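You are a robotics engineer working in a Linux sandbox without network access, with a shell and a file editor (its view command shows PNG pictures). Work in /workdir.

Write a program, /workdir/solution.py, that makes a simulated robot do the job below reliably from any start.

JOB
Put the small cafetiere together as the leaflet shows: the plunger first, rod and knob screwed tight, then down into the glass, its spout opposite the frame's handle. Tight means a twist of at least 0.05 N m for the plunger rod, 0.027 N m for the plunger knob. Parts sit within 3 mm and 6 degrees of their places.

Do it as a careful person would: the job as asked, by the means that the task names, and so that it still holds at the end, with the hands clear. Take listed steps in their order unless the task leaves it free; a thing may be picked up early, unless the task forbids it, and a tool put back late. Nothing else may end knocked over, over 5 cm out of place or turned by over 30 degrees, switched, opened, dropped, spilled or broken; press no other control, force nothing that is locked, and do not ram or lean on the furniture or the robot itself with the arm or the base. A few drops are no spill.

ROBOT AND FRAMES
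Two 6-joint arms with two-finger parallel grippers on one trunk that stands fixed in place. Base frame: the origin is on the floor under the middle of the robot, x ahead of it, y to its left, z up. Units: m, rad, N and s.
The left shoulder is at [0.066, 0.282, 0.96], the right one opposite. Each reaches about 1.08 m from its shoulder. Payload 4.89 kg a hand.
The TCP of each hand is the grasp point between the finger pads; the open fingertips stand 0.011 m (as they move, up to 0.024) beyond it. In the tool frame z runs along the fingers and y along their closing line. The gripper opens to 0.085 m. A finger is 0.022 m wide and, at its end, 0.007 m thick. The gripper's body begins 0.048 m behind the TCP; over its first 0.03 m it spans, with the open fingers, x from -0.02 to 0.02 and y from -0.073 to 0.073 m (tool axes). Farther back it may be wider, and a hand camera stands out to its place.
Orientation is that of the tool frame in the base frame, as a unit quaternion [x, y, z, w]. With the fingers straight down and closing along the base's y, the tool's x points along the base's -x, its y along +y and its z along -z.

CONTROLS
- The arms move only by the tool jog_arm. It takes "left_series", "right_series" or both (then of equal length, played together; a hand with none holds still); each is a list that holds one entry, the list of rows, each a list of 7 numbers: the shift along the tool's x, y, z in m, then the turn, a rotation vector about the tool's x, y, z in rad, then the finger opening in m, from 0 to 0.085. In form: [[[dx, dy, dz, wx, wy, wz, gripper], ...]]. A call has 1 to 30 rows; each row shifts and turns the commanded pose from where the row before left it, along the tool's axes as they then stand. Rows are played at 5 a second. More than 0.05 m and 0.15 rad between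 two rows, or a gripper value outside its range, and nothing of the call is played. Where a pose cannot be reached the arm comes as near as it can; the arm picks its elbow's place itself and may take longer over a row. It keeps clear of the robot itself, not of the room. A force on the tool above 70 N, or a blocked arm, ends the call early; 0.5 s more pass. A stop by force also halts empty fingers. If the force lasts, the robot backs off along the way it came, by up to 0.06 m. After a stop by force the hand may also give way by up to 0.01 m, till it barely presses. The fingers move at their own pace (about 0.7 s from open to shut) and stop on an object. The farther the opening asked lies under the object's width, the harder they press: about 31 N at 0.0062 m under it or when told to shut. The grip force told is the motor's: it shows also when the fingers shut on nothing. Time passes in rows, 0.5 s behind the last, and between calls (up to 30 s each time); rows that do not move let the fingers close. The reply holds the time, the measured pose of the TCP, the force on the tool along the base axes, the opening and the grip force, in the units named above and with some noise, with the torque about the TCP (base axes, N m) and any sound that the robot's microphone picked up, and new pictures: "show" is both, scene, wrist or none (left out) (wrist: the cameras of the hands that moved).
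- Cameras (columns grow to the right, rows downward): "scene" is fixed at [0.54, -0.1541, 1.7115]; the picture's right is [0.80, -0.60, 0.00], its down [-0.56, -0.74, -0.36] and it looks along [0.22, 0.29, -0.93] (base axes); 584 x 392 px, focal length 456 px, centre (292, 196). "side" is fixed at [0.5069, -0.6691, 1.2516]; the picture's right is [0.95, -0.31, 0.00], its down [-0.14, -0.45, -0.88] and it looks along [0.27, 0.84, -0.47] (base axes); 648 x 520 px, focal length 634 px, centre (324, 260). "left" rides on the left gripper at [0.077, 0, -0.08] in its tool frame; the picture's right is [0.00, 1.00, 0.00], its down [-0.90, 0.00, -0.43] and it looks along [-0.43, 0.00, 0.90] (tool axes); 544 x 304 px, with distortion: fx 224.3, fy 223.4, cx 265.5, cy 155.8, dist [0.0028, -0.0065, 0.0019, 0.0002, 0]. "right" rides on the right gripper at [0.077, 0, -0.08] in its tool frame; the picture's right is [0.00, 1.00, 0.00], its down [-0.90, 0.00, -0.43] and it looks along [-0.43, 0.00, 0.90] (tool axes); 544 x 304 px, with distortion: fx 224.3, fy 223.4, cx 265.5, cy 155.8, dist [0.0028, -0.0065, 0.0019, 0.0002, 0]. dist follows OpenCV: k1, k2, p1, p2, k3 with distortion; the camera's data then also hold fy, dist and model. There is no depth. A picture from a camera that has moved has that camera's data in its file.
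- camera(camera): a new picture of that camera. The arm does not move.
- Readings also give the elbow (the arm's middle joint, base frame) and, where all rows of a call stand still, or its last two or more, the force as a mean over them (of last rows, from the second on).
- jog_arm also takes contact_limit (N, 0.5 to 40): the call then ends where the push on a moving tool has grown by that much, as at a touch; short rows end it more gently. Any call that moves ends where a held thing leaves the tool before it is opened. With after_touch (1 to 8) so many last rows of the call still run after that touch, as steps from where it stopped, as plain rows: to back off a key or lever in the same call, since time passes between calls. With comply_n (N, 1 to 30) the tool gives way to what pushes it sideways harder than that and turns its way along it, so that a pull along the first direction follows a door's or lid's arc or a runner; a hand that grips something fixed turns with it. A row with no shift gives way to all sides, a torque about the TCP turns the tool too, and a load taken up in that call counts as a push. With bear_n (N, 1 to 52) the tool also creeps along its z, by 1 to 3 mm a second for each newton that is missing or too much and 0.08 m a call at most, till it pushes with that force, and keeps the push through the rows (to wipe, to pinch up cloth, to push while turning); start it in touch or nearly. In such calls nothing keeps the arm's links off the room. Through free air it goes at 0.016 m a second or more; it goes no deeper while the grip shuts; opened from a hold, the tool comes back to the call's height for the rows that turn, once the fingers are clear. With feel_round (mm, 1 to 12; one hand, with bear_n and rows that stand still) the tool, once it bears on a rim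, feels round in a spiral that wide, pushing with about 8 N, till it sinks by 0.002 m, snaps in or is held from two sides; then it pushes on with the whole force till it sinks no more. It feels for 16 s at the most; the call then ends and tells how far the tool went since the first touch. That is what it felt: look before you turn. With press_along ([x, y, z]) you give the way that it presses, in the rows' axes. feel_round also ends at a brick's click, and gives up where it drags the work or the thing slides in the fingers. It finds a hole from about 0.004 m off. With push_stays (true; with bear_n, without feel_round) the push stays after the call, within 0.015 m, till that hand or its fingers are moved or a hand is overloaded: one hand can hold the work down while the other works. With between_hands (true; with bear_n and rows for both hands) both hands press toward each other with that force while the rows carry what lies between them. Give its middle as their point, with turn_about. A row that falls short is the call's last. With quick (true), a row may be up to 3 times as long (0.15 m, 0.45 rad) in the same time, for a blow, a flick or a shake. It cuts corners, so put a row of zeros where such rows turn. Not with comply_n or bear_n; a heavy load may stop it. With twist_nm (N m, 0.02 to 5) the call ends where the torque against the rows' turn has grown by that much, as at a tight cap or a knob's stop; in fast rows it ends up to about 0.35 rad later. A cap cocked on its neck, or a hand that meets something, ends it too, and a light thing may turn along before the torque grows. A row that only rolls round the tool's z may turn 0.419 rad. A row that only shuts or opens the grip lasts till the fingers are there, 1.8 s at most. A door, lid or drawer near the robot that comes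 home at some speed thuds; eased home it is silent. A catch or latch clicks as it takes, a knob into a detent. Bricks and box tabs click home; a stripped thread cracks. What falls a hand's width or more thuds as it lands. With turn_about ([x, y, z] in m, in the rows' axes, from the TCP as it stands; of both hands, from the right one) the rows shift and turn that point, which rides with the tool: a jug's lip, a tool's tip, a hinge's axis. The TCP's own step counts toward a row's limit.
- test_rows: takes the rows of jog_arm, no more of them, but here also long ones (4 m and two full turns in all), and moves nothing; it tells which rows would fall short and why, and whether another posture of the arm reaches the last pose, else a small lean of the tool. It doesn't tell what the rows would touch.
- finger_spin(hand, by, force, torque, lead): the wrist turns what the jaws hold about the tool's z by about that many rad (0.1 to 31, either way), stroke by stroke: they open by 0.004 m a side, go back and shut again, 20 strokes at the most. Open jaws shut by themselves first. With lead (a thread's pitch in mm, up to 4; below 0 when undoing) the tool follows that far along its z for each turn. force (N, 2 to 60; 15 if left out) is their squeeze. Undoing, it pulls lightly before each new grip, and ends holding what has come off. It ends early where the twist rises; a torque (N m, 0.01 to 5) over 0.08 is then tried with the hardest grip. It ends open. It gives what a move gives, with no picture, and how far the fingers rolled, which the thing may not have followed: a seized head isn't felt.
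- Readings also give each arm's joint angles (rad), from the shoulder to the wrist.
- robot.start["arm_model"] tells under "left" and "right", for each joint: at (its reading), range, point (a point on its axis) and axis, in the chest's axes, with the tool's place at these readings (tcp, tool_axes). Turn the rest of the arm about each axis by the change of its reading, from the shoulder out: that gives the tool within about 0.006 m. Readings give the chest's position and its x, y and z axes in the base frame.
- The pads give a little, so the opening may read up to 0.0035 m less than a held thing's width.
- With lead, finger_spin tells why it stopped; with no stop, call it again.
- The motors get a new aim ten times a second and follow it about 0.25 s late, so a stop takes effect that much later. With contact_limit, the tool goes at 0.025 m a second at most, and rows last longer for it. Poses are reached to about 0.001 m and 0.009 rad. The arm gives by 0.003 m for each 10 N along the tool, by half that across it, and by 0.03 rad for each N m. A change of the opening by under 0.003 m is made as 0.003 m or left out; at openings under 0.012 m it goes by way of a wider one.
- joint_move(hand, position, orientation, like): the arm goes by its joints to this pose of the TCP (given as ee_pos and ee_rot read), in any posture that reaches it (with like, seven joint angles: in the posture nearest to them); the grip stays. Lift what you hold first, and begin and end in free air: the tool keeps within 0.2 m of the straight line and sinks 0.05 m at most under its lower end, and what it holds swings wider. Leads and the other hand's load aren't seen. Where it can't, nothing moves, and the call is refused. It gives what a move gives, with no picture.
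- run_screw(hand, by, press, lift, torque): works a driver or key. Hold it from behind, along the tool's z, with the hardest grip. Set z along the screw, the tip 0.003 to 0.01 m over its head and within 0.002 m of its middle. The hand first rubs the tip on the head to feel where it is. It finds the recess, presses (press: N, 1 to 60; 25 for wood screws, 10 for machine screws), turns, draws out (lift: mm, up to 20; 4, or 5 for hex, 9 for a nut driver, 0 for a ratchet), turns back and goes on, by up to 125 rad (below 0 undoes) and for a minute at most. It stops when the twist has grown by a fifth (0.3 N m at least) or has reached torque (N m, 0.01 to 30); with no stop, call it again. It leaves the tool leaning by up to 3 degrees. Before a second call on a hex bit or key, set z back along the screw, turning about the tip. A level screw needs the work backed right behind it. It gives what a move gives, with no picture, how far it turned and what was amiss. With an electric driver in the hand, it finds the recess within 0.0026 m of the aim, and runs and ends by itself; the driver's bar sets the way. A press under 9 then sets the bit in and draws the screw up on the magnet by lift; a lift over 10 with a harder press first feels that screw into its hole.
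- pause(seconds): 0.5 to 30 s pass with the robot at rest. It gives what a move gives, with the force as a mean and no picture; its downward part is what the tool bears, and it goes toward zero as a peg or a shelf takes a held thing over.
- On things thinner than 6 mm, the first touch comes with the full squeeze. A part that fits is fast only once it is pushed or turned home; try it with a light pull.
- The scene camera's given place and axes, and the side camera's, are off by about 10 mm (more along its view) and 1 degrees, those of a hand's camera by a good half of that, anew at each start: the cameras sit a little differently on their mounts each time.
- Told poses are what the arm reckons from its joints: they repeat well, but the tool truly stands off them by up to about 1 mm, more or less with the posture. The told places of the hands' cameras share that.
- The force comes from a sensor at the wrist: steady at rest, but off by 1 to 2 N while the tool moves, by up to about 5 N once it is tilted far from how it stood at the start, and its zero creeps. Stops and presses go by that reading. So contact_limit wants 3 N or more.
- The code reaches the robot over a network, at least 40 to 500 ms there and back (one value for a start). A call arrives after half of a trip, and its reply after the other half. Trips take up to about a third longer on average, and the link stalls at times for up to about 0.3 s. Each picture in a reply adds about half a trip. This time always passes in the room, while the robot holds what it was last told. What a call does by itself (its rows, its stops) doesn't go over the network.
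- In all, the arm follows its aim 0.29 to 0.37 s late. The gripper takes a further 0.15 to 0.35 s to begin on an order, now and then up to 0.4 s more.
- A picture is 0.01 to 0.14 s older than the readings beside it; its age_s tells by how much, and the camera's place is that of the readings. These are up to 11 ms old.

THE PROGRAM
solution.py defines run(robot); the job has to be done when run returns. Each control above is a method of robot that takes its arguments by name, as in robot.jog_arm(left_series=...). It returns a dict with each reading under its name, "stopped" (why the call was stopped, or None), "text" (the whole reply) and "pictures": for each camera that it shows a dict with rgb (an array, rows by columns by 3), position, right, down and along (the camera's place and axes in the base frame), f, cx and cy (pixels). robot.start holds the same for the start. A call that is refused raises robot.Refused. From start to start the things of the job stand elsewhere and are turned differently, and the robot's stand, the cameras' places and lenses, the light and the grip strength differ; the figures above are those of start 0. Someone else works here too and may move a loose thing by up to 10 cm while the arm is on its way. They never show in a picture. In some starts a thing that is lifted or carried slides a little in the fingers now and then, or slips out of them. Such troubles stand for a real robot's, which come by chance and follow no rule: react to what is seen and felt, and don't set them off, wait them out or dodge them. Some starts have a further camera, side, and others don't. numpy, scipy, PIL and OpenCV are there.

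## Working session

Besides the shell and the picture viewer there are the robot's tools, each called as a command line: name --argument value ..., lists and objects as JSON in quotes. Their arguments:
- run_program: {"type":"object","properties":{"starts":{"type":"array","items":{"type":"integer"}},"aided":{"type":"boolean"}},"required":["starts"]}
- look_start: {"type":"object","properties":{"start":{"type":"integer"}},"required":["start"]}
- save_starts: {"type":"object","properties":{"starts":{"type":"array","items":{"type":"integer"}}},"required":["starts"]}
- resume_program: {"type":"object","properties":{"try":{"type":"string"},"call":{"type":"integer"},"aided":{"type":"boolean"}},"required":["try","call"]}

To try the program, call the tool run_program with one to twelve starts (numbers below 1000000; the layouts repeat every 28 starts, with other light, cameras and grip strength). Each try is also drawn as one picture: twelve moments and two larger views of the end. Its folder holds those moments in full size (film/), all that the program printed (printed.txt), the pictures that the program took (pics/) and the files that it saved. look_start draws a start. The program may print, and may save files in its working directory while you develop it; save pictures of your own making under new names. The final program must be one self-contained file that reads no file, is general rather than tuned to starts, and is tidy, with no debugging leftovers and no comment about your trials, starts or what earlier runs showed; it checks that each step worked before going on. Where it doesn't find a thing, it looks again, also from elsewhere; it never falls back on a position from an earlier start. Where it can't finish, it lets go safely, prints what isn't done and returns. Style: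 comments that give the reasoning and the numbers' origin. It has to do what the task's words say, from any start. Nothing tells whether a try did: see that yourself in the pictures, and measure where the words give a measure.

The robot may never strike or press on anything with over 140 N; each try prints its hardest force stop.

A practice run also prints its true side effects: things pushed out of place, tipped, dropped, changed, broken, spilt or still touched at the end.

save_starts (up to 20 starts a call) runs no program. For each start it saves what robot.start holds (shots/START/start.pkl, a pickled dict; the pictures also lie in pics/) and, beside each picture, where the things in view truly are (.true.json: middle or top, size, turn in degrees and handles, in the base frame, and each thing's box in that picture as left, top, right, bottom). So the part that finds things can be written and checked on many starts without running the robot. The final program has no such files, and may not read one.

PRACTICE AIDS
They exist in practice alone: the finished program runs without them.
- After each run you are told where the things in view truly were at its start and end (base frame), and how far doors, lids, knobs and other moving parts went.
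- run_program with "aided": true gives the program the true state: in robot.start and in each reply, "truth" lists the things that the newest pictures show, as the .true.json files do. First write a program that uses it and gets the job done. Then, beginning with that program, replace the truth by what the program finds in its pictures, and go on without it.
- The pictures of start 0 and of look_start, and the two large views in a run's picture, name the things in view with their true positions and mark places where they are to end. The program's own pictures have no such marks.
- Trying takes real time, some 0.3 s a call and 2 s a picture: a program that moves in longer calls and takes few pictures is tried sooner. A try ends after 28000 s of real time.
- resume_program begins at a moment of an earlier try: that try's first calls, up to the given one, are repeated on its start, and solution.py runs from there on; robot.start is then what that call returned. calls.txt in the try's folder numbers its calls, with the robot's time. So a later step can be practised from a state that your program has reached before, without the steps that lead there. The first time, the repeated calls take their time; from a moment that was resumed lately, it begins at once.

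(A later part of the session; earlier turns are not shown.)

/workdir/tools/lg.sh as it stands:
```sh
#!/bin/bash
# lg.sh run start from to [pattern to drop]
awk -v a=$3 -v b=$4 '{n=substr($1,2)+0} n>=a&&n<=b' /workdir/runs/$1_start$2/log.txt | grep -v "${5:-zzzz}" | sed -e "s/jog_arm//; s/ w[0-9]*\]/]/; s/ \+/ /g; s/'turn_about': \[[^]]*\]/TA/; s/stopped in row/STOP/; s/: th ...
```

run_program --starts '[216,217,218,219,220,221,222,223,224,225,226,227]' --aided true

```text
start 216: the program ran to its end; ended at 877 s after 401 calls; force stops 0; side effects: none; picture: runs/033_start216/film.png
truly, at the start (base frame, m): cafetiere frame middle [0.894, 0.102, 0.785], turned 141.0 degrees; cafetiere glass middle [0.713, 0.312, 0.805], turned 24.0 degrees; cross plate middle [0.759, 0.049, 0.753], turned 51.0 degrees; fine filter middle [0.757, -0.176, 0.769], turned 68.0 degrees; coarse filter middle [0.726, -0.252, 0.769], turned 68.0 degrees; spiral plate middle [0.787, -0.1, 0.771], turned 68.0 degrees; lid strainer middle [0.632, 0.116, 0.752], turned 158.0 degrees; domed lid middle [0.922, -0.115, 0.763], turned -52.0 degrees; plunger rod middle [0.799, -0.285, 0.818], turned 68.0 degrees; plunger knob middle [0.772, 0.222, 0.751], turned -46.0 degrees; ring burr middle [0.72, -0.49, 0.752], turned 90.0 degrees; crank knob middle [0.82, -0.48, 0.757], turned 90.0 degrees; drying rack middle [0.792, -0.19, 0.758], turned -112.0 degrees; grounds drawer middle [0.721, -0.59, 0.76], turned -90.0 degrees; bean hopper middle [0.88, -0.58, 0.763], turned 90.0 degrees
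truly, at the end (base frame, m): cafetiere frame middle [0.895, 0.102, 0.785], turned 142.0 degrees; cafetiere glass middle [0.913, 0.089, 0.813], turned 142.0 degrees; cross plate middle [0.914, 0.089, 0.765], turned -7.0 degrees; fine filter middle [0.913, 0.089, 0.759], turned -6.0 degrees; coarse filter middle [0.913, 0.089, 0.762], turned 9.0 degrees; spiral plate middle [0.914, 0.089, 0.767], turned 11.0 degrees; lid strainer middle [0.914, 0.089, 0.878], turned 84.0 degrees; domed lid middle [0.914, 0.088, 0.892], turned -121.0 degrees; plunger rod middle [0.914, 0.089, 0.844], turned -13.0 degrees; plunger knob middle [0.914, 0.089, 0.921], turned -161.0 degrees; ring burr middle [0.72, -0.49, 0.752], turned 90.0 degrees
Could not yet set the glass into the frame, spout opposite the handle: EMU cocked.
The cafetiere is together.

start 217: the program ran to its end; ended at 843 s after 385 calls; force stops 0; side effects: none; picture: runs/033_start217/film.png
truly, at the start (base frame, m): cafetiere frame middle [0.748, 0.051, 0.785], turned -10.0 degrees; cafetiere glass middle [0.935, 0.261, 0.805], turned -110.0 degrees; cross plate middle [0.694, 0.205, 0.753], turned -18.0 degrees; fine filter middle [0.703, -0.259, 0.769], turned 93.0 degrees; coarse filter middle [0.707, -0.341, 0.769], turned 93.0 degrees; spiral plate middle [0.7, -0.178, 0.771], turned 93.0 degrees; lid strainer middle [0.829, -0.111, 0.755], turned 96.0 degrees; domed lid middle [0.928, -0.198, 0.752], turned -168.0 degrees; plunger rod middle [0.787, -0.341, 0.818], turned 93.0 degrees; plunger knob middle [0.744, -0.033, 0.751], turned -152.0 degrees; drying rack middle [0.741, -0.258, 0.758], turned -87.0 degrees
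truly, at the end (base frame, m): cafetiere frame middle [0.748, 0.052, 0.785], turned -12.0 degrees; cafetiere glass middle [0.727, 0.057, 0.813], turned -11.0 degrees; cross plate middle [0.727, 0.056, 0.765], turned 68.0 degrees; fine filter middle [0.727, 0.056, 0.759], turned -169.0 degrees; coarse filter middle [0.727, 0.056, 0.762], turned -169.0 degrees; spiral plate middle [0.727, 0.056, 0.767], turned -153.0 degrees; lid strainer middle [0.727, 0.056, 0.878], turned 52.0 degrees; domed lid middle [0.728, 0.055, 0.892], turned 159.0 degrees; plunger rod middle [0.727, 0.056, 0.844], turned -150.0 degrees; plunger knob middle [0.727, 0.056, 0.921], turned -119.0 degrees; ring burr middle [0.72, -0.54, 0.752], turned 90.0 degrees
Could not yet set the glass into the frame, spout opposite the handle: EMU cocked.
The cafetiere is together.

start 218: the program ran to its end; ended at 911 s after 387 calls; force stops 0; side effects: none; picture: runs/033_start218/film.png
truly, at the start (base frame, m): cafetiere frame middle [0.907, 0.241, 0.785], turned 57.0 degrees; cafetiere glass middle [0.678, 0.18, 0.805], turned -7.0 degrees; cross plate middle [0.89, 0.068, 0.753], turned 121.0 degrees; fine filter middle [0.742, -0.125, 0.769], turned 90.0 degrees; coarse filter middle [0.742, -0.207, 0.769], turned 90.0 degrees; spiral plate middle [0.742, -0.043, 0.771], turned 90.0 degrees; lid strainer middle [0.9, -0.248, 0.752], turned -92.0 degrees; domed lid middle [0.656, -0.127, 0.752], turned 166.0 degrees; plunger rod middle [0.822, -0.21, 0.818], turned 90.0 degrees; plunger knob middle [0.8, 0.358, 0.751], turned 38.0 degrees; ring burr middle [0.72, -0.44, 0.752], turned 90.0 degrees; drying rack middle [0.78, -0.125, 0.758], turned -90.0 degrees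; crank knob middle [0.82, -0.43, 0.757], turned 90.0 degrees; grounds drawer middle [0.721, -0.54, 0.76], turned -90.0 degrees; bean hopper middle [0.88, -0.53, 0.763], turned 90.0 degrees
truly, at the end (base frame, m): cafetiere frame middle [0.907, 0.242, 0.785], turned 57.0 degrees; cafetiere glass middle [0.895, 0.223, 0.813], turned 58.0 degrees; cross plate middle [0.895, 0.223, 0.765], turned -113.0 degrees; fine filter middle [0.895, 0.223, 0.759], turned -129.0 degrees; coarse filter middle [0.895, 0.223, 0.762], turned 171.0 degrees; spiral plate middle [0.895, 0.223, 0.767], turned 125.0 degrees; lid strainer middle [0.895, 0.223, 0.878], turned -152.0 degrees; domed lid middle [0.895, 0.223, 0.892], turned 31.0 degrees; plunger rod middle [0.895, 0.223, 0.844], turned 175.0 degrees; plunger knob middle [0.895, 0.223, 0.921], turned -99.0 degrees; ring burr middle [0.72, -0.44, 0.752], turned 90.0 degrees; grounds drawer middle [0.721, -0.54, 0.76], turned -90.0 degrees
Could not yet put the domed lid on: the domed lid is not where it was.
Could not yet set the glass into the frame, spout opposite the handle: EMU cocked.
The cafetiere is together.

start 219: the program ran to its end; ended at 922 s after 411 calls; force stops 0; side effects: none; picture: runs/033_start219/film.png
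truly, at the start (base frame, m): cafetiere frame middle [0.871, 0.13, 0.785], turned -114.0 degrees; cafetiere glass middle [0.944, 0.273, 0.805], turned 139.0 degrees; cross plate middle [0.648, -0.135, 0.753], turned 70.0 degrees; fine filter middle [0.745, -0.165, 0.769], turned 91.0 degrees; coarse filter middle [0.746, -0.247, 0.769], turned 91.0 degrees; spiral plate middle [0.745, -0.083, 0.771], turned 91.0 degrees; lid strainer middle [0.712, 0.191, 0.752], turned -13.0 degrees; domed lid middle [0.634, 0.048, 0.752], turned 44.0 degrees; plunger rod middle [0.826, -0.25, 0.818], turned 91.0 degrees; plunger knob middle [0.745, 0.345, 0.751], turned 41.0 degrees
truly, at the end (base frame, m): cafetiere frame middle [0.871, 0.13, 0.785], turned -113.0 degrees; cafetiere glass middle [0.88, 0.152, 0.813], turned -113.0 degrees; cross plate middle [0.88, 0.151, 0.765], turned 57.0 degrees; fine filter middle [0.88, 0.152, 0.759], turned 77.0 degrees; coarse filter middle [0.879, 0.152, 0.762], turned 97.0 degrees; spiral plate middle [0.88, 0.152, 0.767], turned 76.0 degrees; lid strainer middle [0.88, 0.152, 0.878], turned -100.0 degrees; domed lid middle [0.88, 0.152, 0.892], turned -30.0 degrees; plunger rod middle [0.88, 0.151, 0.844], turned 90.0 degrees; plunger knob middle [0.88, 0.151, 0.921], turned -55.0 degrees; ring burr middle [0.72, -0.44, 0.752], turned 90.0 degrees; grounds drawer middle [0.721, -0.54, 0.76], turned -90.0 degrees
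Could not yet set the glass into the frame, spout opposite the handle: EMU cocked.
The cafetiere is together.

start 220: the program ran to its end; ended at 984 s after 426 calls; force stops 0; side effects: none; picture: runs/033_start220/film.png
truly, at the start (base frame, m): cafetiere frame middle [0.748, 0.007, 0.785], turned -101.0 degrees; cafetiere glass middle [0.959, -0.02, 0.805], turned -174.0 degrees; cross plate middle [0.902, 0.266, 0.753], turned -33.0 degrees; fine filter middle [0.866, -0.21, 0.769], turned 88.0 degrees; coarse filter middle [0.864, -0.292, 0.769], turned 88.0 degrees; spiral plate middle [0.869, -0.128, 0.771], turned 88.0 degrees; lid strainer middle [0.913, 0.161, 0.752], turned 47.0 degrees; domed lid middle [0.732, -0.174, 0.752], turned -112.0 degrees; plunger rod middle [0.944, -0.298, 0.818], turned 88.0 degrees; plunger knob middle [0.762, 0.231, 0.751], turned -154.0 degrees
truly, at the end (base frame, m): cafetiere frame middle [0.748, 0.007, 0.785], turned -101.0 degrees; cafetiere glass middle [0.957, -0.022, 0.805], turned -173.0 degrees; cross plate middle [0.957, -0.022, 0.764], turned 126.0 degrees; fine filter middle [0.957, -0.022, 0.758], turned -156.0 degrees; coarse filter middle [0.957, -0.022, 0.761], turned -127.0 degrees; spiral plate middle [0.957, -0.022, 0.765], turned -117.0 degrees; lid strainer middle [0.958, -0.026, 0.882], turned -19.0 degrees; domed lid middle [0.959, -0.027, 0.896], turned 156.0 degrees; plunger rod middle [0.958, -0.025, 0.843], turned -77.0 degrees; plunger knob middle [0.959, -0.028, 0.92], turned 106.0 degrees
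Could not yet set the glass into the frame, spout opposite the handle: EMU cocked.
Could not yet set the glass into the frame, spout opposite the handle: the cafetiere glass is not where it was.
Could not yet set the glass into the frame, spout opposite the handle: the cafetiere glass is not where it was.
Could not yet set the glass into the frame, spout opposite the handle: the cafetiere glass is not where it was.
Could not yet set the glass into the frame, spout opposite the handle: the fingers met something on their way down to the cafetiere glass.
Not done: set the glass into the frame, spout opposite the handle.

start 221: the program ran to its end; ended at 918 s after 437 calls; force stops 0; side effects: none; picture: runs/033_start221/film.png
truly, at the start (base frame, m): cafetiere frame middle [0.933, 0.165, 0.785], turned -70.0 degrees; cafetiere glass middle [0.847, 0.409, 0.805], turned 127.0 degrees; cross plate middle [0.773, 0.284, 0.753], turned 35.0 degrees; fine filter middle [0.846, -0.099, 0.769], turned 68.0 degrees; coarse filter middle [0.815, -0.174, 0.769], turned 68.0 degrees; spiral plate middle [0.877, -0.023, 0.771], turned 68.0 degrees; lid strainer middle [0.764, 0.103, 0.752], turned 2.0 degrees; domed lid middle [0.683, -0.095, 0.752], turned -130.0 degrees; plunger rod middle [0.888, -0.208, 0.818], turned 68.0 degrees; plunger knob middle [0.83, 0.194, 0.751], turned -11.0 degrees; drying rack middle [0.881, -0.113, 0.758], turned -112.0 degrees; ring burr middle [0.77, -0.44, 0.752], turned 90.0 degrees
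truly, at the end (base frame, m): cafetiere frame middle [0.933, 0.166, 0.785], turned -69.0 degrees; cafetiere glass middle [0.924, 0.187, 0.813], turned -70.0 degrees; cross plate middle [0.924, 0.187, 0.765], turned 48.0 degrees; fine filter middle [0.924, 0.187, 0.759], turned 64.0 degrees; coarse filter middle [0.924, 0.186, 0.762], turned 78.0 degrees; spiral plate middle [0.924, 0.187, 0.767], turned 123.0 degrees; lid strainer middle [0.925, 0.187, 0.878], turned 5.0 degrees; domed lid middle [0.925, 0.187, 0.892], turned -134.0 degrees; plunger rod middle [0.924, 0.187, 0.844], turned 85.0 degrees; plunger knob middle [0.924, 0.187, 0.921], turned -26.0 degrees
Could not yet set the glass into the frame, spout opposite the handle: EMU cocked.
The cafetiere is together.

start 222: the program ran to its end; ended at 1037 s after 443 calls; force stops 0; side effects: none; picture: runs/033_start222/film.png
truly, at the start (base frame, m): cafetiere frame middle [0.936, 0.229, 0.785], turned 84.0 degrees; cafetiere glass middle [0.805, 0.42, 0.805], turned -140.0 degrees; cross plate middle [0.932, -0.102, 0.753], turned 136.0 degrees; fine filter middle [0.716, -0.081, 0.769], turned 92.0 degrees; coarse filter middle [0.719, -0.163, 0.769], turned 92.0 degrees; spiral plate middle [0.713, 0.001, 0.771], turned 92.0 degrees; lid strainer middle [0.688, 0.289, 0.752], turned 44.0 degrees; domed lid middle [0.895, 0.1, 0.752], turned 72.0 degrees; plunger rod middle [0.8, -0.162, 0.818], turned 92.0 degrees; plunger knob middle [0.763, 0.108, 0.751], turned 14.0 degrees; drying rack middle [0.754, -0.079, 0.758], turned -88.0 degrees; ring burr middle [0.72, -0.39, 0.752], turned 90.0 degrees; crank knob middle [0.82, -0.38, 0.757], turned 90.0 degrees
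truly, at the end (base frame, m): cafetiere frame middle [0.937, 0.23, 0.785], turned 85.0 degrees; cafetiere glass middle [0.935, 0.207, 0.813], turned 84.0 degrees; cross plate middle [0.934, 0.208, 0.765], turned 18.0 degrees; fine filter middle [0.935, 0.208, 0.759], turned -26.0 degrees; coarse filter middle [0.935, 0.207, 0.762], turned 29.0 degrees; spiral plate middle [0.935, 0.208, 0.767], turned -15.0 degrees; lid strainer middle [0.935, 0.207, 0.878], turned 69.0 degrees; domed lid middle [0.935, 0.208, 0.892], turned 101.0 degrees; plunger rod middle [0.934, 0.208, 0.844], turned 36.0 degrees; plunger knob middle [0.934, 0.208, 0.921], turned 41.0 degrees; grounds drawer middle [0.721, -0.49, 0.76], turned -90.0 degrees; crank middle [0.665, -0.629, 0.752], turned -90.0 degrees; ring burr middle [0.72, -0.39, 0.752], turned 90.0 degrees
Could not yet set the glass into the frame, spout opposite the handle: EMU cocked.
The cafetiere is together.

start 223: the program ran to its end; ended at 983 s after 404 calls; force stops 0; side effects: none; picture: runs/033_start223/film.png
truly, at the start (base frame, m): cafetiere frame middle [0.713, 0.155, 0.785], turned -179.0 degrees; cafetiere glass middle [0.634, 0.321, 0.805], turned 169.0 degrees; cross plate middle [0.849, 0.066, 0.753], turned -36.0 degrees; fine filter middle [0.723, -0.133, 0.769], turned 80.0 degrees; coarse filter middle [0.709, -0.214, 0.769], turned 80.0 degrees; spiral plate middle [0.736, -0.053, 0.771], turned 80.0 degrees; lid strainer middle [0.873, 0.167, 0.752], turned -79.0 degrees; domed lid middle [0.853, -0.262, 0.752], turned 12.0 degrees; plunger rod middle [0.787, -0.231, 0.818], turned 80.0 degrees; plunger knob middle [0.821, 0.416, 0.751], turned 35.0 degrees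; drying rack middle [0.76, -0.14, 0.758], turned -100.0 degrees; ring burr middle [0.72, -0.44, 0.752], turned 90.0 degrees; crank knob middle [0.82, -0.43, 0.757], turned 90.0 degrees; grounds drawer middle [0.721, -0.54, 0.76], turned -90.0 degrees
truly, at the end (base frame, m): cafetiere frame middle [0.713, 0.155, 0.785], turned -179.0 degrees; cafetiere glass middle [0.736, 0.155, 0.813], turned -179.0 degrees; cross plate middle [0.736, 0.155, 0.765], turned 37.0 degrees; fine filter middle [0.736, 0.156, 0.759], turned 154.0 degrees; coarse filter middle [0.736, 0.155, 0.762], turned 155.0 degrees; spiral plate middle [0.735, 0.155, 0.767], turned -165.0 degrees; lid strainer middle [0.735, 0.156, 0.878], turned -132.0 degrees; domed lid middle [0.735, 0.156, 0.892], turned -120.0 degrees; plunger rod middle [0.736, 0.155, 0.844], turned 163.0 degrees; plunger knob middle [0.736, 0.155, 0.921], turned -159.0 degrees; ring burr middle [0.72, -0.44, 0.752], turned 90.0 degrees; grounds drawer middle [0.721, -0.54, 0.76], turned -90.0 degrees
Could not yet set the glass into the frame, spout opposite the handle: EMU cocked.
The cafetiere is together.

start 224: the program ran to its end; ended at 972 s after 433 calls; force stops 0; side effects: none; picture: runs/033_start224/film.png
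truly, at the start (base frame, m): cafetiere frame middle [0.76, 0.048, 0.785], turned 63.0 degrees; cafetiere glass middle [0.909, 0.203, 0.805], turned 132.0 degrees; cross plate middle [0.739, 0.24, 0.753], turned 58.0 degrees; fine filter middle [0.751, -0.163, 0.769], turned 87.0 degrees; coarse filter middle [0.747, -0.245, 0.769], turned 87.0 degrees; spiral plate middle [0.755, -0.082, 0.771], turned 87.0 degrees; lid strainer middle [0.934, 0.037, 0.752], turned -27.0 degrees; domed lid middle [0.846, -0.111, 0.769], turned -2.0 degrees; plunger rod middle [0.827, -0.252, 0.818], turned 87.0 degrees; plunger knob middle [0.722, 0.378, 0.751], turned -76.0 degrees; ring burr middle [0.72, -0.44, 0.752], turned 90.0 degrees; drying rack middle [0.789, -0.165, 0.758], turned -93.0 degrees; crank knob middle [0.82, -0.43, 0.757], turned 90.0 degrees; grounds drawer middle [0.721, -0.54, 0.76], turned -90.0 degrees
truly, at the end (base frame, m): cafetiere frame middle [0.76, 0.046, 0.785], turned 63.0 degrees; cafetiere glass middle [0.75, 0.026, 0.813], turned 63.0 degrees; cross plate middle [0.75, 0.026, 0.765], turned 80.0 degrees; fine filter middle [0.751, 0.025, 0.759], turned 140.0 degrees; coarse filter middle [0.751, 0.025, 0.762], turned 142.0 degrees; spiral plate middle [0.75, 0.026, 0.767], turned 156.0 degrees; lid strainer middle [0.75, 0.026, 0.878], turned 133.0 degrees; domed lid middle [0.751, 0.027, 0.892], turned 161.0 degrees; plunger rod middle [0.75, 0.026, 0.844], turned 161.0 degrees; plunger knob middle [0.75, 0.026, 0.921], turned 75.0 degrees; ring burr middle [0.72, -0.44, 0.752], turned 90.0 degrees; grounds drawer middle [0.721, -0.54, 0.76], turned -90.0 degrees
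Could not yet lay the cross plate out: the cross plate is not where it was.
Could not yet set the glass into the frame, spout opposite the handle: EMU cocked.
The cafetiere is together.

start 225: the program ran to its end; ended at 820 s after 391 calls; force stops 0; side effects: none; picture: runs/033_start225/film.png
truly, at the start (base frame, m): cafetiere frame middle [0.797, 0.269, 0.785], turned -151.0 degrees; cafetiere glass middle [0.849, 0.149, 0.805], turned 9.0 degrees; cross plate middle [1.005, -0.002, 0.753], turned -86.0 degrees; fine filter middle [0.783, -0.126, 0.769], turned 74.0 degrees; coarse filter middle [0.761, -0.205, 0.769], turned 74.0 degrees; spiral plate middle [0.805, -0.047, 0.771], turned 74.0 degrees; lid strainer middle [0.887, -0.11, 0.77], turned 119.0 degrees; domed lid middle [1.016, -0.263, 0.752], turned -87.0 degrees; plunger rod middle [0.837, -0.23, 0.818], turned 74.0 degrees; plunger knob middle [0.849, 0.037, 0.751], turned 51.0 degrees; ring burr middle [0.82, -0.49, 0.752], turned 90.0 degrees; drying rack middle [0.82, -0.136, 0.758], turned -106.0 degrees; crank knob middle [0.92, -0.48, 0.757], turned 90.0 degrees; grounds drawer middle [0.821, -0.59, 0.76], turned -90.0 degrees
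truly, at the end (base frame, m): cafetiere frame middle [0.798, 0.269, 0.785], turned -150.0 degrees; cafetiere glass middle [0.818, 0.281, 0.813], turned -152.0 degrees; cross plate middle [0.819, 0.281, 0.765], turned -61.0 degrees; fine filter middle [0.818, 0.281, 0.759], turned 130.0 degrees; coarse filter middle [0.819, 0.282, 0.762], turned 160.0 degrees; spiral plate middle [0.818, 0.281, 0.767], turned 153.0 degrees; lid strainer middle [0.818, 0.281, 0.878], turned 169.0 degrees; domed lid middle [0.819, 0.281, 0.892], turned -21.0 degrees; plunger rod middle [0.819, 0.281, 0.844], turned 136.0 degrees; plunger knob middle [0.819, 0.281, 0.921], turned 94.0 degrees
Could not yet set the glass into the frame, spout opposite the handle: the left hand did not get where it was sent (stopped in row 6 (left hand): the held thing left the tool; the commanded pose is now the measured one).
The cafetiere is together.

start 226: the program ran to its end; ended at 811 s after 387 calls; force stops 0; side effects: none; picture: runs/033_start226/film.png
truly, at the start (base frame, m): cafetiere frame middle [0.874, 0.229, 0.785], turned -47.0 degrees; cafetiere glass middle [0.883, 0.376, 0.805], turned -48.0 degrees; cross plate middle [0.647, -0.116, 0.753], turned -91.0 degrees; fine filter middle [0.733, -0.117, 0.769], turned 92.0 degrees; coarse filter middle [0.735, -0.199, 0.769], turned 92.0 degrees; spiral plate middle [0.731, -0.035, 0.771], turned 92.0 degrees; lid strainer middle [0.931, -0.029, 0.752], turned 65.0 degrees; domed lid middle [0.919, -0.136, 0.752], turned 77.0 degrees; plunger rod middle [0.815, -0.199, 0.818], turned 92.0 degrees; plunger knob middle [0.711, 0.144, 0.751], turned -62.0 degrees; drying rack middle [0.771, -0.116,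 0.758], turned -88.0 degrees; ring burr middle [0.72, -0.44, 0.752], turned 90.0 degrees; crank knob middle [0.82, -0.43, 0.757], turned 90.0 degrees; grounds drawer middle [0.721, -0.54, 0.76], turned -90.0 degrees
truly, at the end (base frame, m): cafetiere frame middle [0.874, 0.229, 0.785], turned -48.0 degrees; cafetiere glass middle [0.859, 0.245, 0.813], turned -47.0 degrees; cross plate middle [0.859, 0.246, 0.765], turned 25.0 degrees; fine filter middle [0.86, 0.246, 0.759], turned -154.0 degrees; coarse filter middle [0.859, 0.246, 0.762], turned 176.0 degrees; spiral plate middle [0.86, 0.246, 0.767], turned -154.0 degrees; lid strainer middle [0.859, 0.246, 0.878], turned -151.0 degrees; domed lid middle [0.859, 0.246, 0.892], turned -131.0 degrees; plunger rod middle [0.859, 0.246, 0.844], turned -145.0 degrees; plunger knob middle [0.859, 0.246, 0.921], turned 120.0 degrees; ring burr middle [0.72, -0.44, 0.752], turned 90.0 degrees; grounds drawer middle [0.721, -0.54, 0.76], turned -90.0 degrees
Could not yet set the glass into the frame, spout opposite the handle: EMU cocked.
The cafetiere is together.

start 227: the program ran to its end; ended at 959 s after 423 calls; force stops 0; side effects: none; picture: runs/033_start227/film.png
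truly, at the start (base frame, m): cafetiere frame middle [0.703, 0.278, 0.785], turned 83.0 degrees; cafetiere glass middle [0.827, 0.269, 0.805], turned 155.0 degrees; cross plate middle [0.836, 0.148, 0.753], turned 166.0 degrees; fine filter middle [0.742, -0.075, 0.769], turned 90.0 degrees; coarse filter middle [0.742, -0.157, 0.769], turned 90.0 degrees; spiral plate middle [0.742, 0.007, 0.771], turned 90.0 degrees; lid strainer middle [0.65, -0.134, 0.752], turned -57.0 degrees; domed lid middle [0.907, -0.128, 0.752], turned -87.0 degrees; plunger rod middle [0.822, -0.16, 0.818], turned 90.0 degrees; plunger knob middle [0.85, 0.356, 0.751], turned -149.0 degrees; drying rack middle [0.78, -0.075, 0.758], turned -90.0 degrees
truly, at the end (base frame, m): cafetiere frame middle [0.703, 0.278, 0.785], turned 83.0 degrees; cafetiere glass middle [0.7, 0.256, 0.813], turned 85.0 degrees; cross plate middle [0.7, 0.256, 0.765], turned -69.0 degrees; fine filter middle [0.7, 0.255, 0.759], turned -145.0 degrees; coarse filter middle [0.7, 0.255, 0.762], turned -145.0 degrees; spiral plate middle [0.7, 0.255, 0.767], turned -145.0 degrees; lid strainer middle [0.7, 0.255, 0.878], turned 50.0 degrees; domed lid middle [0.699, 0.255, 0.892], turned 56.0 degrees; plunger rod middle [0.7, 0.256, 0.844], turned -137.0 degrees; plunger knob middle [0.7, 0.256, 0.921], turned 48.0 degrees; grounds drawer middle [0.721, -0.49, 0.76], turned -90.0 degrees; crank middle [0.665, -0.629, 0.752], turned -90.0 degrees; ring burr middle [0.72, -0.39, 0.752], turned 90.0 degrees
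Could not yet set the glass into the frame, spout opposite the handle: EMU cocked.
The cafetiere is together.
```

```bash
cd /workdir; grep "\] right" runs/033_start*/log.txt | sed 's/runs.033_start//; s/.log.txt//; s/ t[0-9]* w[0-9]*//; s/ \+/ /g' | cut -c1-140; n=$(grep -m1 "EMU" runs/033_start220/log.txt | sed 's/^.\([0-9]*\).*/\1/'); W=170 tools/lg.sh 033 220 $n 999 "PIC\|^\[[0-9]* t[0-9]* w[0-9]*\] *jog_arm {} [lr] n" | head -60
```

```text
216:[335] right 0.59 [ 0.7 -0.3 0. ] 0.58 [ 1.4 1.1 -1.5] [ 14.7 16.4 166.5] 0.09
216:[343] right 0.45 [-0.2 -0.1 0. ] 0.28 [ 3. -2.9 4.5] [ 3.2 -3.8 166.5] 0.35
217:[345] right 0.64 [-0.9 0.5 0. ] 0.0 [0.1 0.5 4.5] [ 0. 0. 166.5] 0.58
218:[348] right 0.6 [ 0. -0.9 0. ] 0.47 [24.5 20.2 4.5] [ 24.4 21.1 166.5] 0.47
219:[337] right 0.23 [-0.7 -0.7 0. ] 0.63 [-0.5 -0. -1.5] [ 0.2 -8.4 166.5] 0.18
219:[340] right 0.66 [-1. -0.7 0. ] 0.0 [-1. 8.3 -1.5] [ 0. 0. 166.5] 0.17
219:[342] right 0.63 [-0.4 -0.7 0. ] 0.61 [-0.3 -1.1 -1.5] [ 1.000e-01 -9.400e+00 1.665e+02] 0.11
219:[351] right 0.81 [-0.5 -1. 0. ] 0.44 [-0.5 -2.6 4.5] [ 0. -0.6 166.5] 0.57
220:[341] right 0.51 [0.4 2. 0. ] 0.0 [-1.6 8. -1.5] [ 0. 0. 166.5] 0.57
220:[363] right 0.72 [-0. 2. 0.] 0.0 [-2. 8. -1.5] [ 0. 0. 166.5] 0.6
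220:[384] right 0.71 [0.1 1.9 0. ] 0.0 [-1.9 7.9 -1.5] [ 0. 0. 166.5] 0.62
220:[406] right 0.73 [0.3 2. 0. ] 0.0 [-1.7 8. -1.5] [ 0. 0. 166.5] 0.61
221:[370] right 0.59 [-0.7 1.3 0. ] 0.43 [ 1.1 -2.5 -1.5] [ -1.2 -12.7 166.5] 0.18
221:[378] right 0.67 [-0.9 -0.7 0. ] 0.34 [0.9 3. 4.5] [ 1.9 3.8 166.5] 0.46
222:[341] right 0.57 [-1. -0.4 0. ] 0.29 [5.2 4.7 4.5] [ 5.2 5.1 166.5] 0.38
223:[357] right 0.63 [-0.3 -0.4 0. ] 0.58 [-0.1 -0.3 -1.5] [ -7.7 4.1 166.5] 0.14
223:[365] right 0.56 [ 1. -0. 0.] 0.32 [ 4.2 -15.6 4.5] [ 3.2 -15.5 166.5] 0.51
224:[373] right 0.25 [0.2 0.1 0. ] 0.41 [-0.3 -3.2 4.5] [ -0.5 -3.4 166.5] 0.51
224:[376] right 0.63 [-0.1 0.5 0. ] 0.54 [1.1 3.7 4.5] [ 1.2 3.2 166.5] 0.41
225:[333] right 0.71 [ 2.2 -1.5 0. ] 0.39 [-3. -0. 4.5] [ -4.2 1.5 166.5] 0.47
226:[340] right 0.57 [ 0.4 -1.4 0. ] 0.49 [ 1.5 -1.1 -1.5] [ -7.9 -8.7 166.5] 0.11
226:[348] right 0.5 [1.3 2. 0. ] 0.28 [-0.4 -6. 4.5] [ -1.7 -7. 166.5] 0.42
227:[374] right 0.6 [-0.3 0.1 0. ] 0.56 [-0.2 0.8 -1.5] [ -7. 13.8 166.5] 0.15
227:[382] right 0.64 [-0.1 -0.4 0. ] 0.34 [-0.2 6.3 4.5] [-1.000e-01 6.700e+00 1.665e+02] 0.44
[333 t676] TROUBLE EMU cocked
[335 t683] PIC l n14 p[0.6998, 0.3505, 1.0014] F[0.2, 0.2, -1.1] Tz-0.01 op0.0852 g0 r n14 p[0.7012, -0.0208, 0.999] F[-0.7, 0.2, 0.3] Tz0.0 op0.0848 g0 q7 0.38 
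[336 t686] PIC l n8 p[0.7003, 0.1509, 1.0019] F[0.0, 0.2, -0.5] Tz0.0 op0.0604 g0 r n8 p[0.701, -0.2512, 1.0] F[-0.3, -0.3, 0.7] Tz-0.03 op0.06 g0 q7 0.056 
[337 t688] PIC l n7 p[0.8505, 0.1512, 1.0023] F[-0.1, 0.2, -0.4] Tz0.0 op0.0204 g0 r n7 p[0.8504, -0.2511, 1.0] F[-0.1, 0.0, 0.6] Tz-0.01 op0.02 g0 q7 0.045 
[338 t690] PIC l n8 p[0.85, 0.351, 1.002] F[0.3, -0.1, -0.7] Tz0.0 op0.0404 g0 r n8 p[0.8112, -0.021, 0.9997] F[-0.5, 0.0, 0.2] Tz-0.01 op0.04 g0 q7 0.332 
[338 t690] survey [] cafetiereg[2.7 0.5 0. ]0.26 cafetieref[-1. 0.4 0. ]0.38
[338 t690] bearings glass 5.7 true 7.0 [2.7 0.5 0. ] frame 258.7 true 259.0 [-1. 0.4 0. ]
[338 t690] STEP set the glass into the frame, spout opposite the handle
[341 t705] PIC r n1 p[0.8428, -0.0869, 0.9636] F[0.5, 0.0, 0.6] Tz0.0 op0.04 g0 
[341 t705] right 0.51 [0.4 2. 0. ] 0.0 [-1.6 8. -1.5] [ 0. 0. 166.5] 0.57
[344 t714] PIC l n1 p[0.7204, 0.0554, 0.9639] F[-0.3, 0.5, -0.8] Tz0.01 op0.0404 g0 
[346 t719] PIC l n1 p[0.744, -0.0092, 0.965] F[-0.1, 0.7, -0.6] Tz0.01 op0.0404 g0 
[349 t728] PIC l n1 p[0.7887, 0.043, 0.9642] F[-0.4, 0.3, -0.7] Tz0.0 op0.0404 g0 
[349 t728] look frame moved [1.5 0. 0. ] sup 0.45 share 0.85 err [0.6 0.5 0. ]
[352 t740] PIC r n1 p[0.8424, -0.0869, 0.9645] F[0.1, 0.3, 0.0] Tz-0.01 op0.04 g0 
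[352 t740] look glass moved [-0.7 0.4 0. ] sup 0.37 share 0.4 err [2.1 0.9 0. ]
[352 t740] bearings glass 5.7 true 7.0 [2.1 0.9 0. ] frame 258.8 true 259.0 [0.5 0.4 0. ]
[352 t740] glass miss 73.1 False
[352 t740] take glass right pitch 0.95 [330. 45.]
[355 t750] PIC r n1 p[0.9295, -0.0054, 0.9731] F[-1.6, -2.5, 0.3] Tz0.35 op0.0848 g0 
[355 t750] look glass moved [ 0.7 -0.1 0. ] sup 0.14 share 0.75 err [2.8 0.8 0. ]
[355 t750] TROUBLE the glass is not where it was
[357 t758] PIC l n14 p[0.7008, 0.35, 1.0016] F[0.0, 0.1, -1.1] Tz0.0 op0.0852 g0 r n14 p[0.7005, -0.0206, 0.9987] F[-0.7, -0.4, -0.1] Tz-0.02 op0.0848 g0 q7 0.38 
[358 t760] PIC l n8 p[0.7003, 0.1499, 1.0009] F[-0.1, 0.5, -0.9] Tz0.0 op0.06 g0 r n8 p[0.6995, -0.2509, 0.9994] F[0.2, -0.2, -0.1] Tz-0.02 op0.06 g0 q7 0.056 
[359 t762] PIC l n7 p[0.8502, 0.1495, 1.0012] F[0.1, 0.5, -0.8] Tz0.0 op0.02 g0 r n7 p[0.8492, -0.2513, 0.9989] F[-1.2, 0.7, 0.3] Tz-0.02 op0.02 g0 q7 0.045 
[360 t764] PIC l n8 p[0.8505, 0.3501, 1.0016] F[-0.2, 0.5, -0.6] Tz0.01 op0.04 g0 r n8 p[0.8103, -0.0216, 0.9985] F[-0.1, 1.1, 0.6] Tz-0.01 op0.04 g0 q7 0.332 
[360 t764] survey [] cafetiereg[1.3 1.1 0. ]0.27 cafetieref[-1.5 0.6 0. ]0.36
[360 t764] bearings glass 5.7 true 7.0 [1.3 1.1 0. ] frame 258.8 true 259.0 [-1.1 0.6 0. ]
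[360 t764] STEP set the glass into the frame, spout opposite the handle
[363 t779] PIC r n1 p[0.8411, -0.0861, 0.9623] F[-0.6, 0.2, 0.3] Tz-0.02 op0.04 g0 
[363 t779] right 0.72 [-0. 2. 0.] 0.0 [-2. 8. -1.5] [ 0. 0. 166.5] 0.6
[366 t788] PIC l n1 p[0.7201, 0.0564, 0.9631] F[0.1, 0.3, -1.0] Tz0.0 op0.04 g0 
[368 t793] PIC l n1 p[0.7434, -0.0083, 0.9641] F[-0.4, 0.2, -1.0] Tz0.0 op0.04 g0 
[371 t802] PIC l n1 p[0.7894, 0.0429, 0.9636] F[-0.2, -0.2, -1.5] Tz0.0 op0.04 g0 
[371 t802] look frame moved [0.8 0.3 0. ] sup 0.42 share 0.84 err [-0.4 0.9 0. ]
[374 t814] PIC r n1 p[0.84, -0.0834, 0.9642] F[-0.2, -0.3, -0.3] Tz-0.02 op0.04 g0 
[374 t814] look glass moved [-0.7 0.5 0. ] sup 0.42 share 0.39 err [0.5 1.6 0. ]
[374 t814] bearings glass 5.7 true 7.0 [0.5 1.6 0. ] frame 259.1 true 259.0 [-0. 0.9 0. ]
[374 t814] glass miss 73.4 False
[374 t814] take glass right pitch 0.95 [ 30. 105.]
[376 t822] PIC r n1 p[0.9283, -0.0371, 0.9721] F[0.1, -2.1, 0.4] Tz0.18 op0.0852 g0 
[376 t822] look glass moved [0.6 0.3 0. ] sup 0.14 share 0.76 err [1.2 1.9 0. ]
[376 t822] TROUBLE the glass is not where it was
[378 t829] PIC l n14 p[0.7007, 0.3505, 1.0008] F[-0.1, 0.2, -1.1] Tz0.0 op0.0848 g0 r n14 p[0.6996, -0.0194, 1.0002] F[-0.2, -0.2, -0.1] Tz-0.01 op0.0852 g0 q7 0.38 
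[379 t832] PIC l n8 p[0.7001, 0.1501, 1.0006] F[-0.1, 0.2, -0.8] Tz-0.01 op0.06 g0 r n8 p[0.7003, -0.2505, 1.0] F[-0.7, 0.4, -0.4] Tz-0.02 op0.0604 g0 q7 0.056 
[380 t834] PIC l n7 p[0.851, 0.1504, 1.0002] F[0.4, 0.3, -1.2] Tz0.0 op0.02 g0 r n7 p[0.8502, -0.2499, 0.9999] F[-0.4, 0.0, -0.7] Tz-0.02 op0.0204 g0 q7 0.045 
[381 t836] PIC l n8 p[0.8505, 0.3505, 1.0014] F[0.4, 0.2, -1.2] Tz-0.01 op0.04 g0 r n8 p[0.8097, -0.0201, 1.0001] F[-0.8, -0.2, -0.5] Tz-0.01 op0.0404 g0 q7 0.332 
[381 t836] survey [] cafetiereg[1.3 1.1 0. ]0.27 cafetieref[-0.9 0.5 0. ]0.39
[381 t836] bearings glass 5.7 true 7.0 [1.3 1.1 0. ] frame 258.5 true 259.0 [-0.9 0.6 0. ]
[381 t836] STEP set the glass into the frame, spout opposite the handle
[384 t850] PIC r n1 p[0.8411, -0.0844, 0.9644] F[-0.4, 0.3, 0.1] Tz-0.03 op0.0404 g0 
[384 t850] right 0.71 [0.1 1.9 0. ] 0.0 [-1.9 7.9 -1.5] [ 0. 0. 166.5] 0.62
[387 t859] PIC l n1 p[0.7221, 0.0577, 0.9637] F[-0.1, 0.1, -1.2] Tz0.01 op0.04 g0 
[389 t864] PIC l n1 p[0.7439, -0.0088, 0.965] F[0.2, 0.4, -1.0] Tz0.01 op0.04 g0 
[392 t873] PIC l n1 p[0.7892, 0.0435, 0.9638] F[-0.2, -0.1, -1.0] Tz0.01 op0.04 g0 
[392 t873] look frame moved [0.5 0. 0. ] sup 0.41 share 0.85 err [-0.3 0.6 0. ]
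[395 t885] PIC r n1 p[0.8406, -0.0827, 0.9643] F[-1.1, -0.1, -0.1] Tz-0.02 op0.0404 g0 
[395 t885] look glass moved [-0.8 0.9 0. ] sup 0.41 share 0.39 err [0.5 2. 0. ]
[395 t885] bearings glass 5.7 true 7.0 [0.5 2. 0. ] frame 259.2 true 259.0 [-0. 0.5 0. ]
[395 t885] glass miss 73.5 False
```

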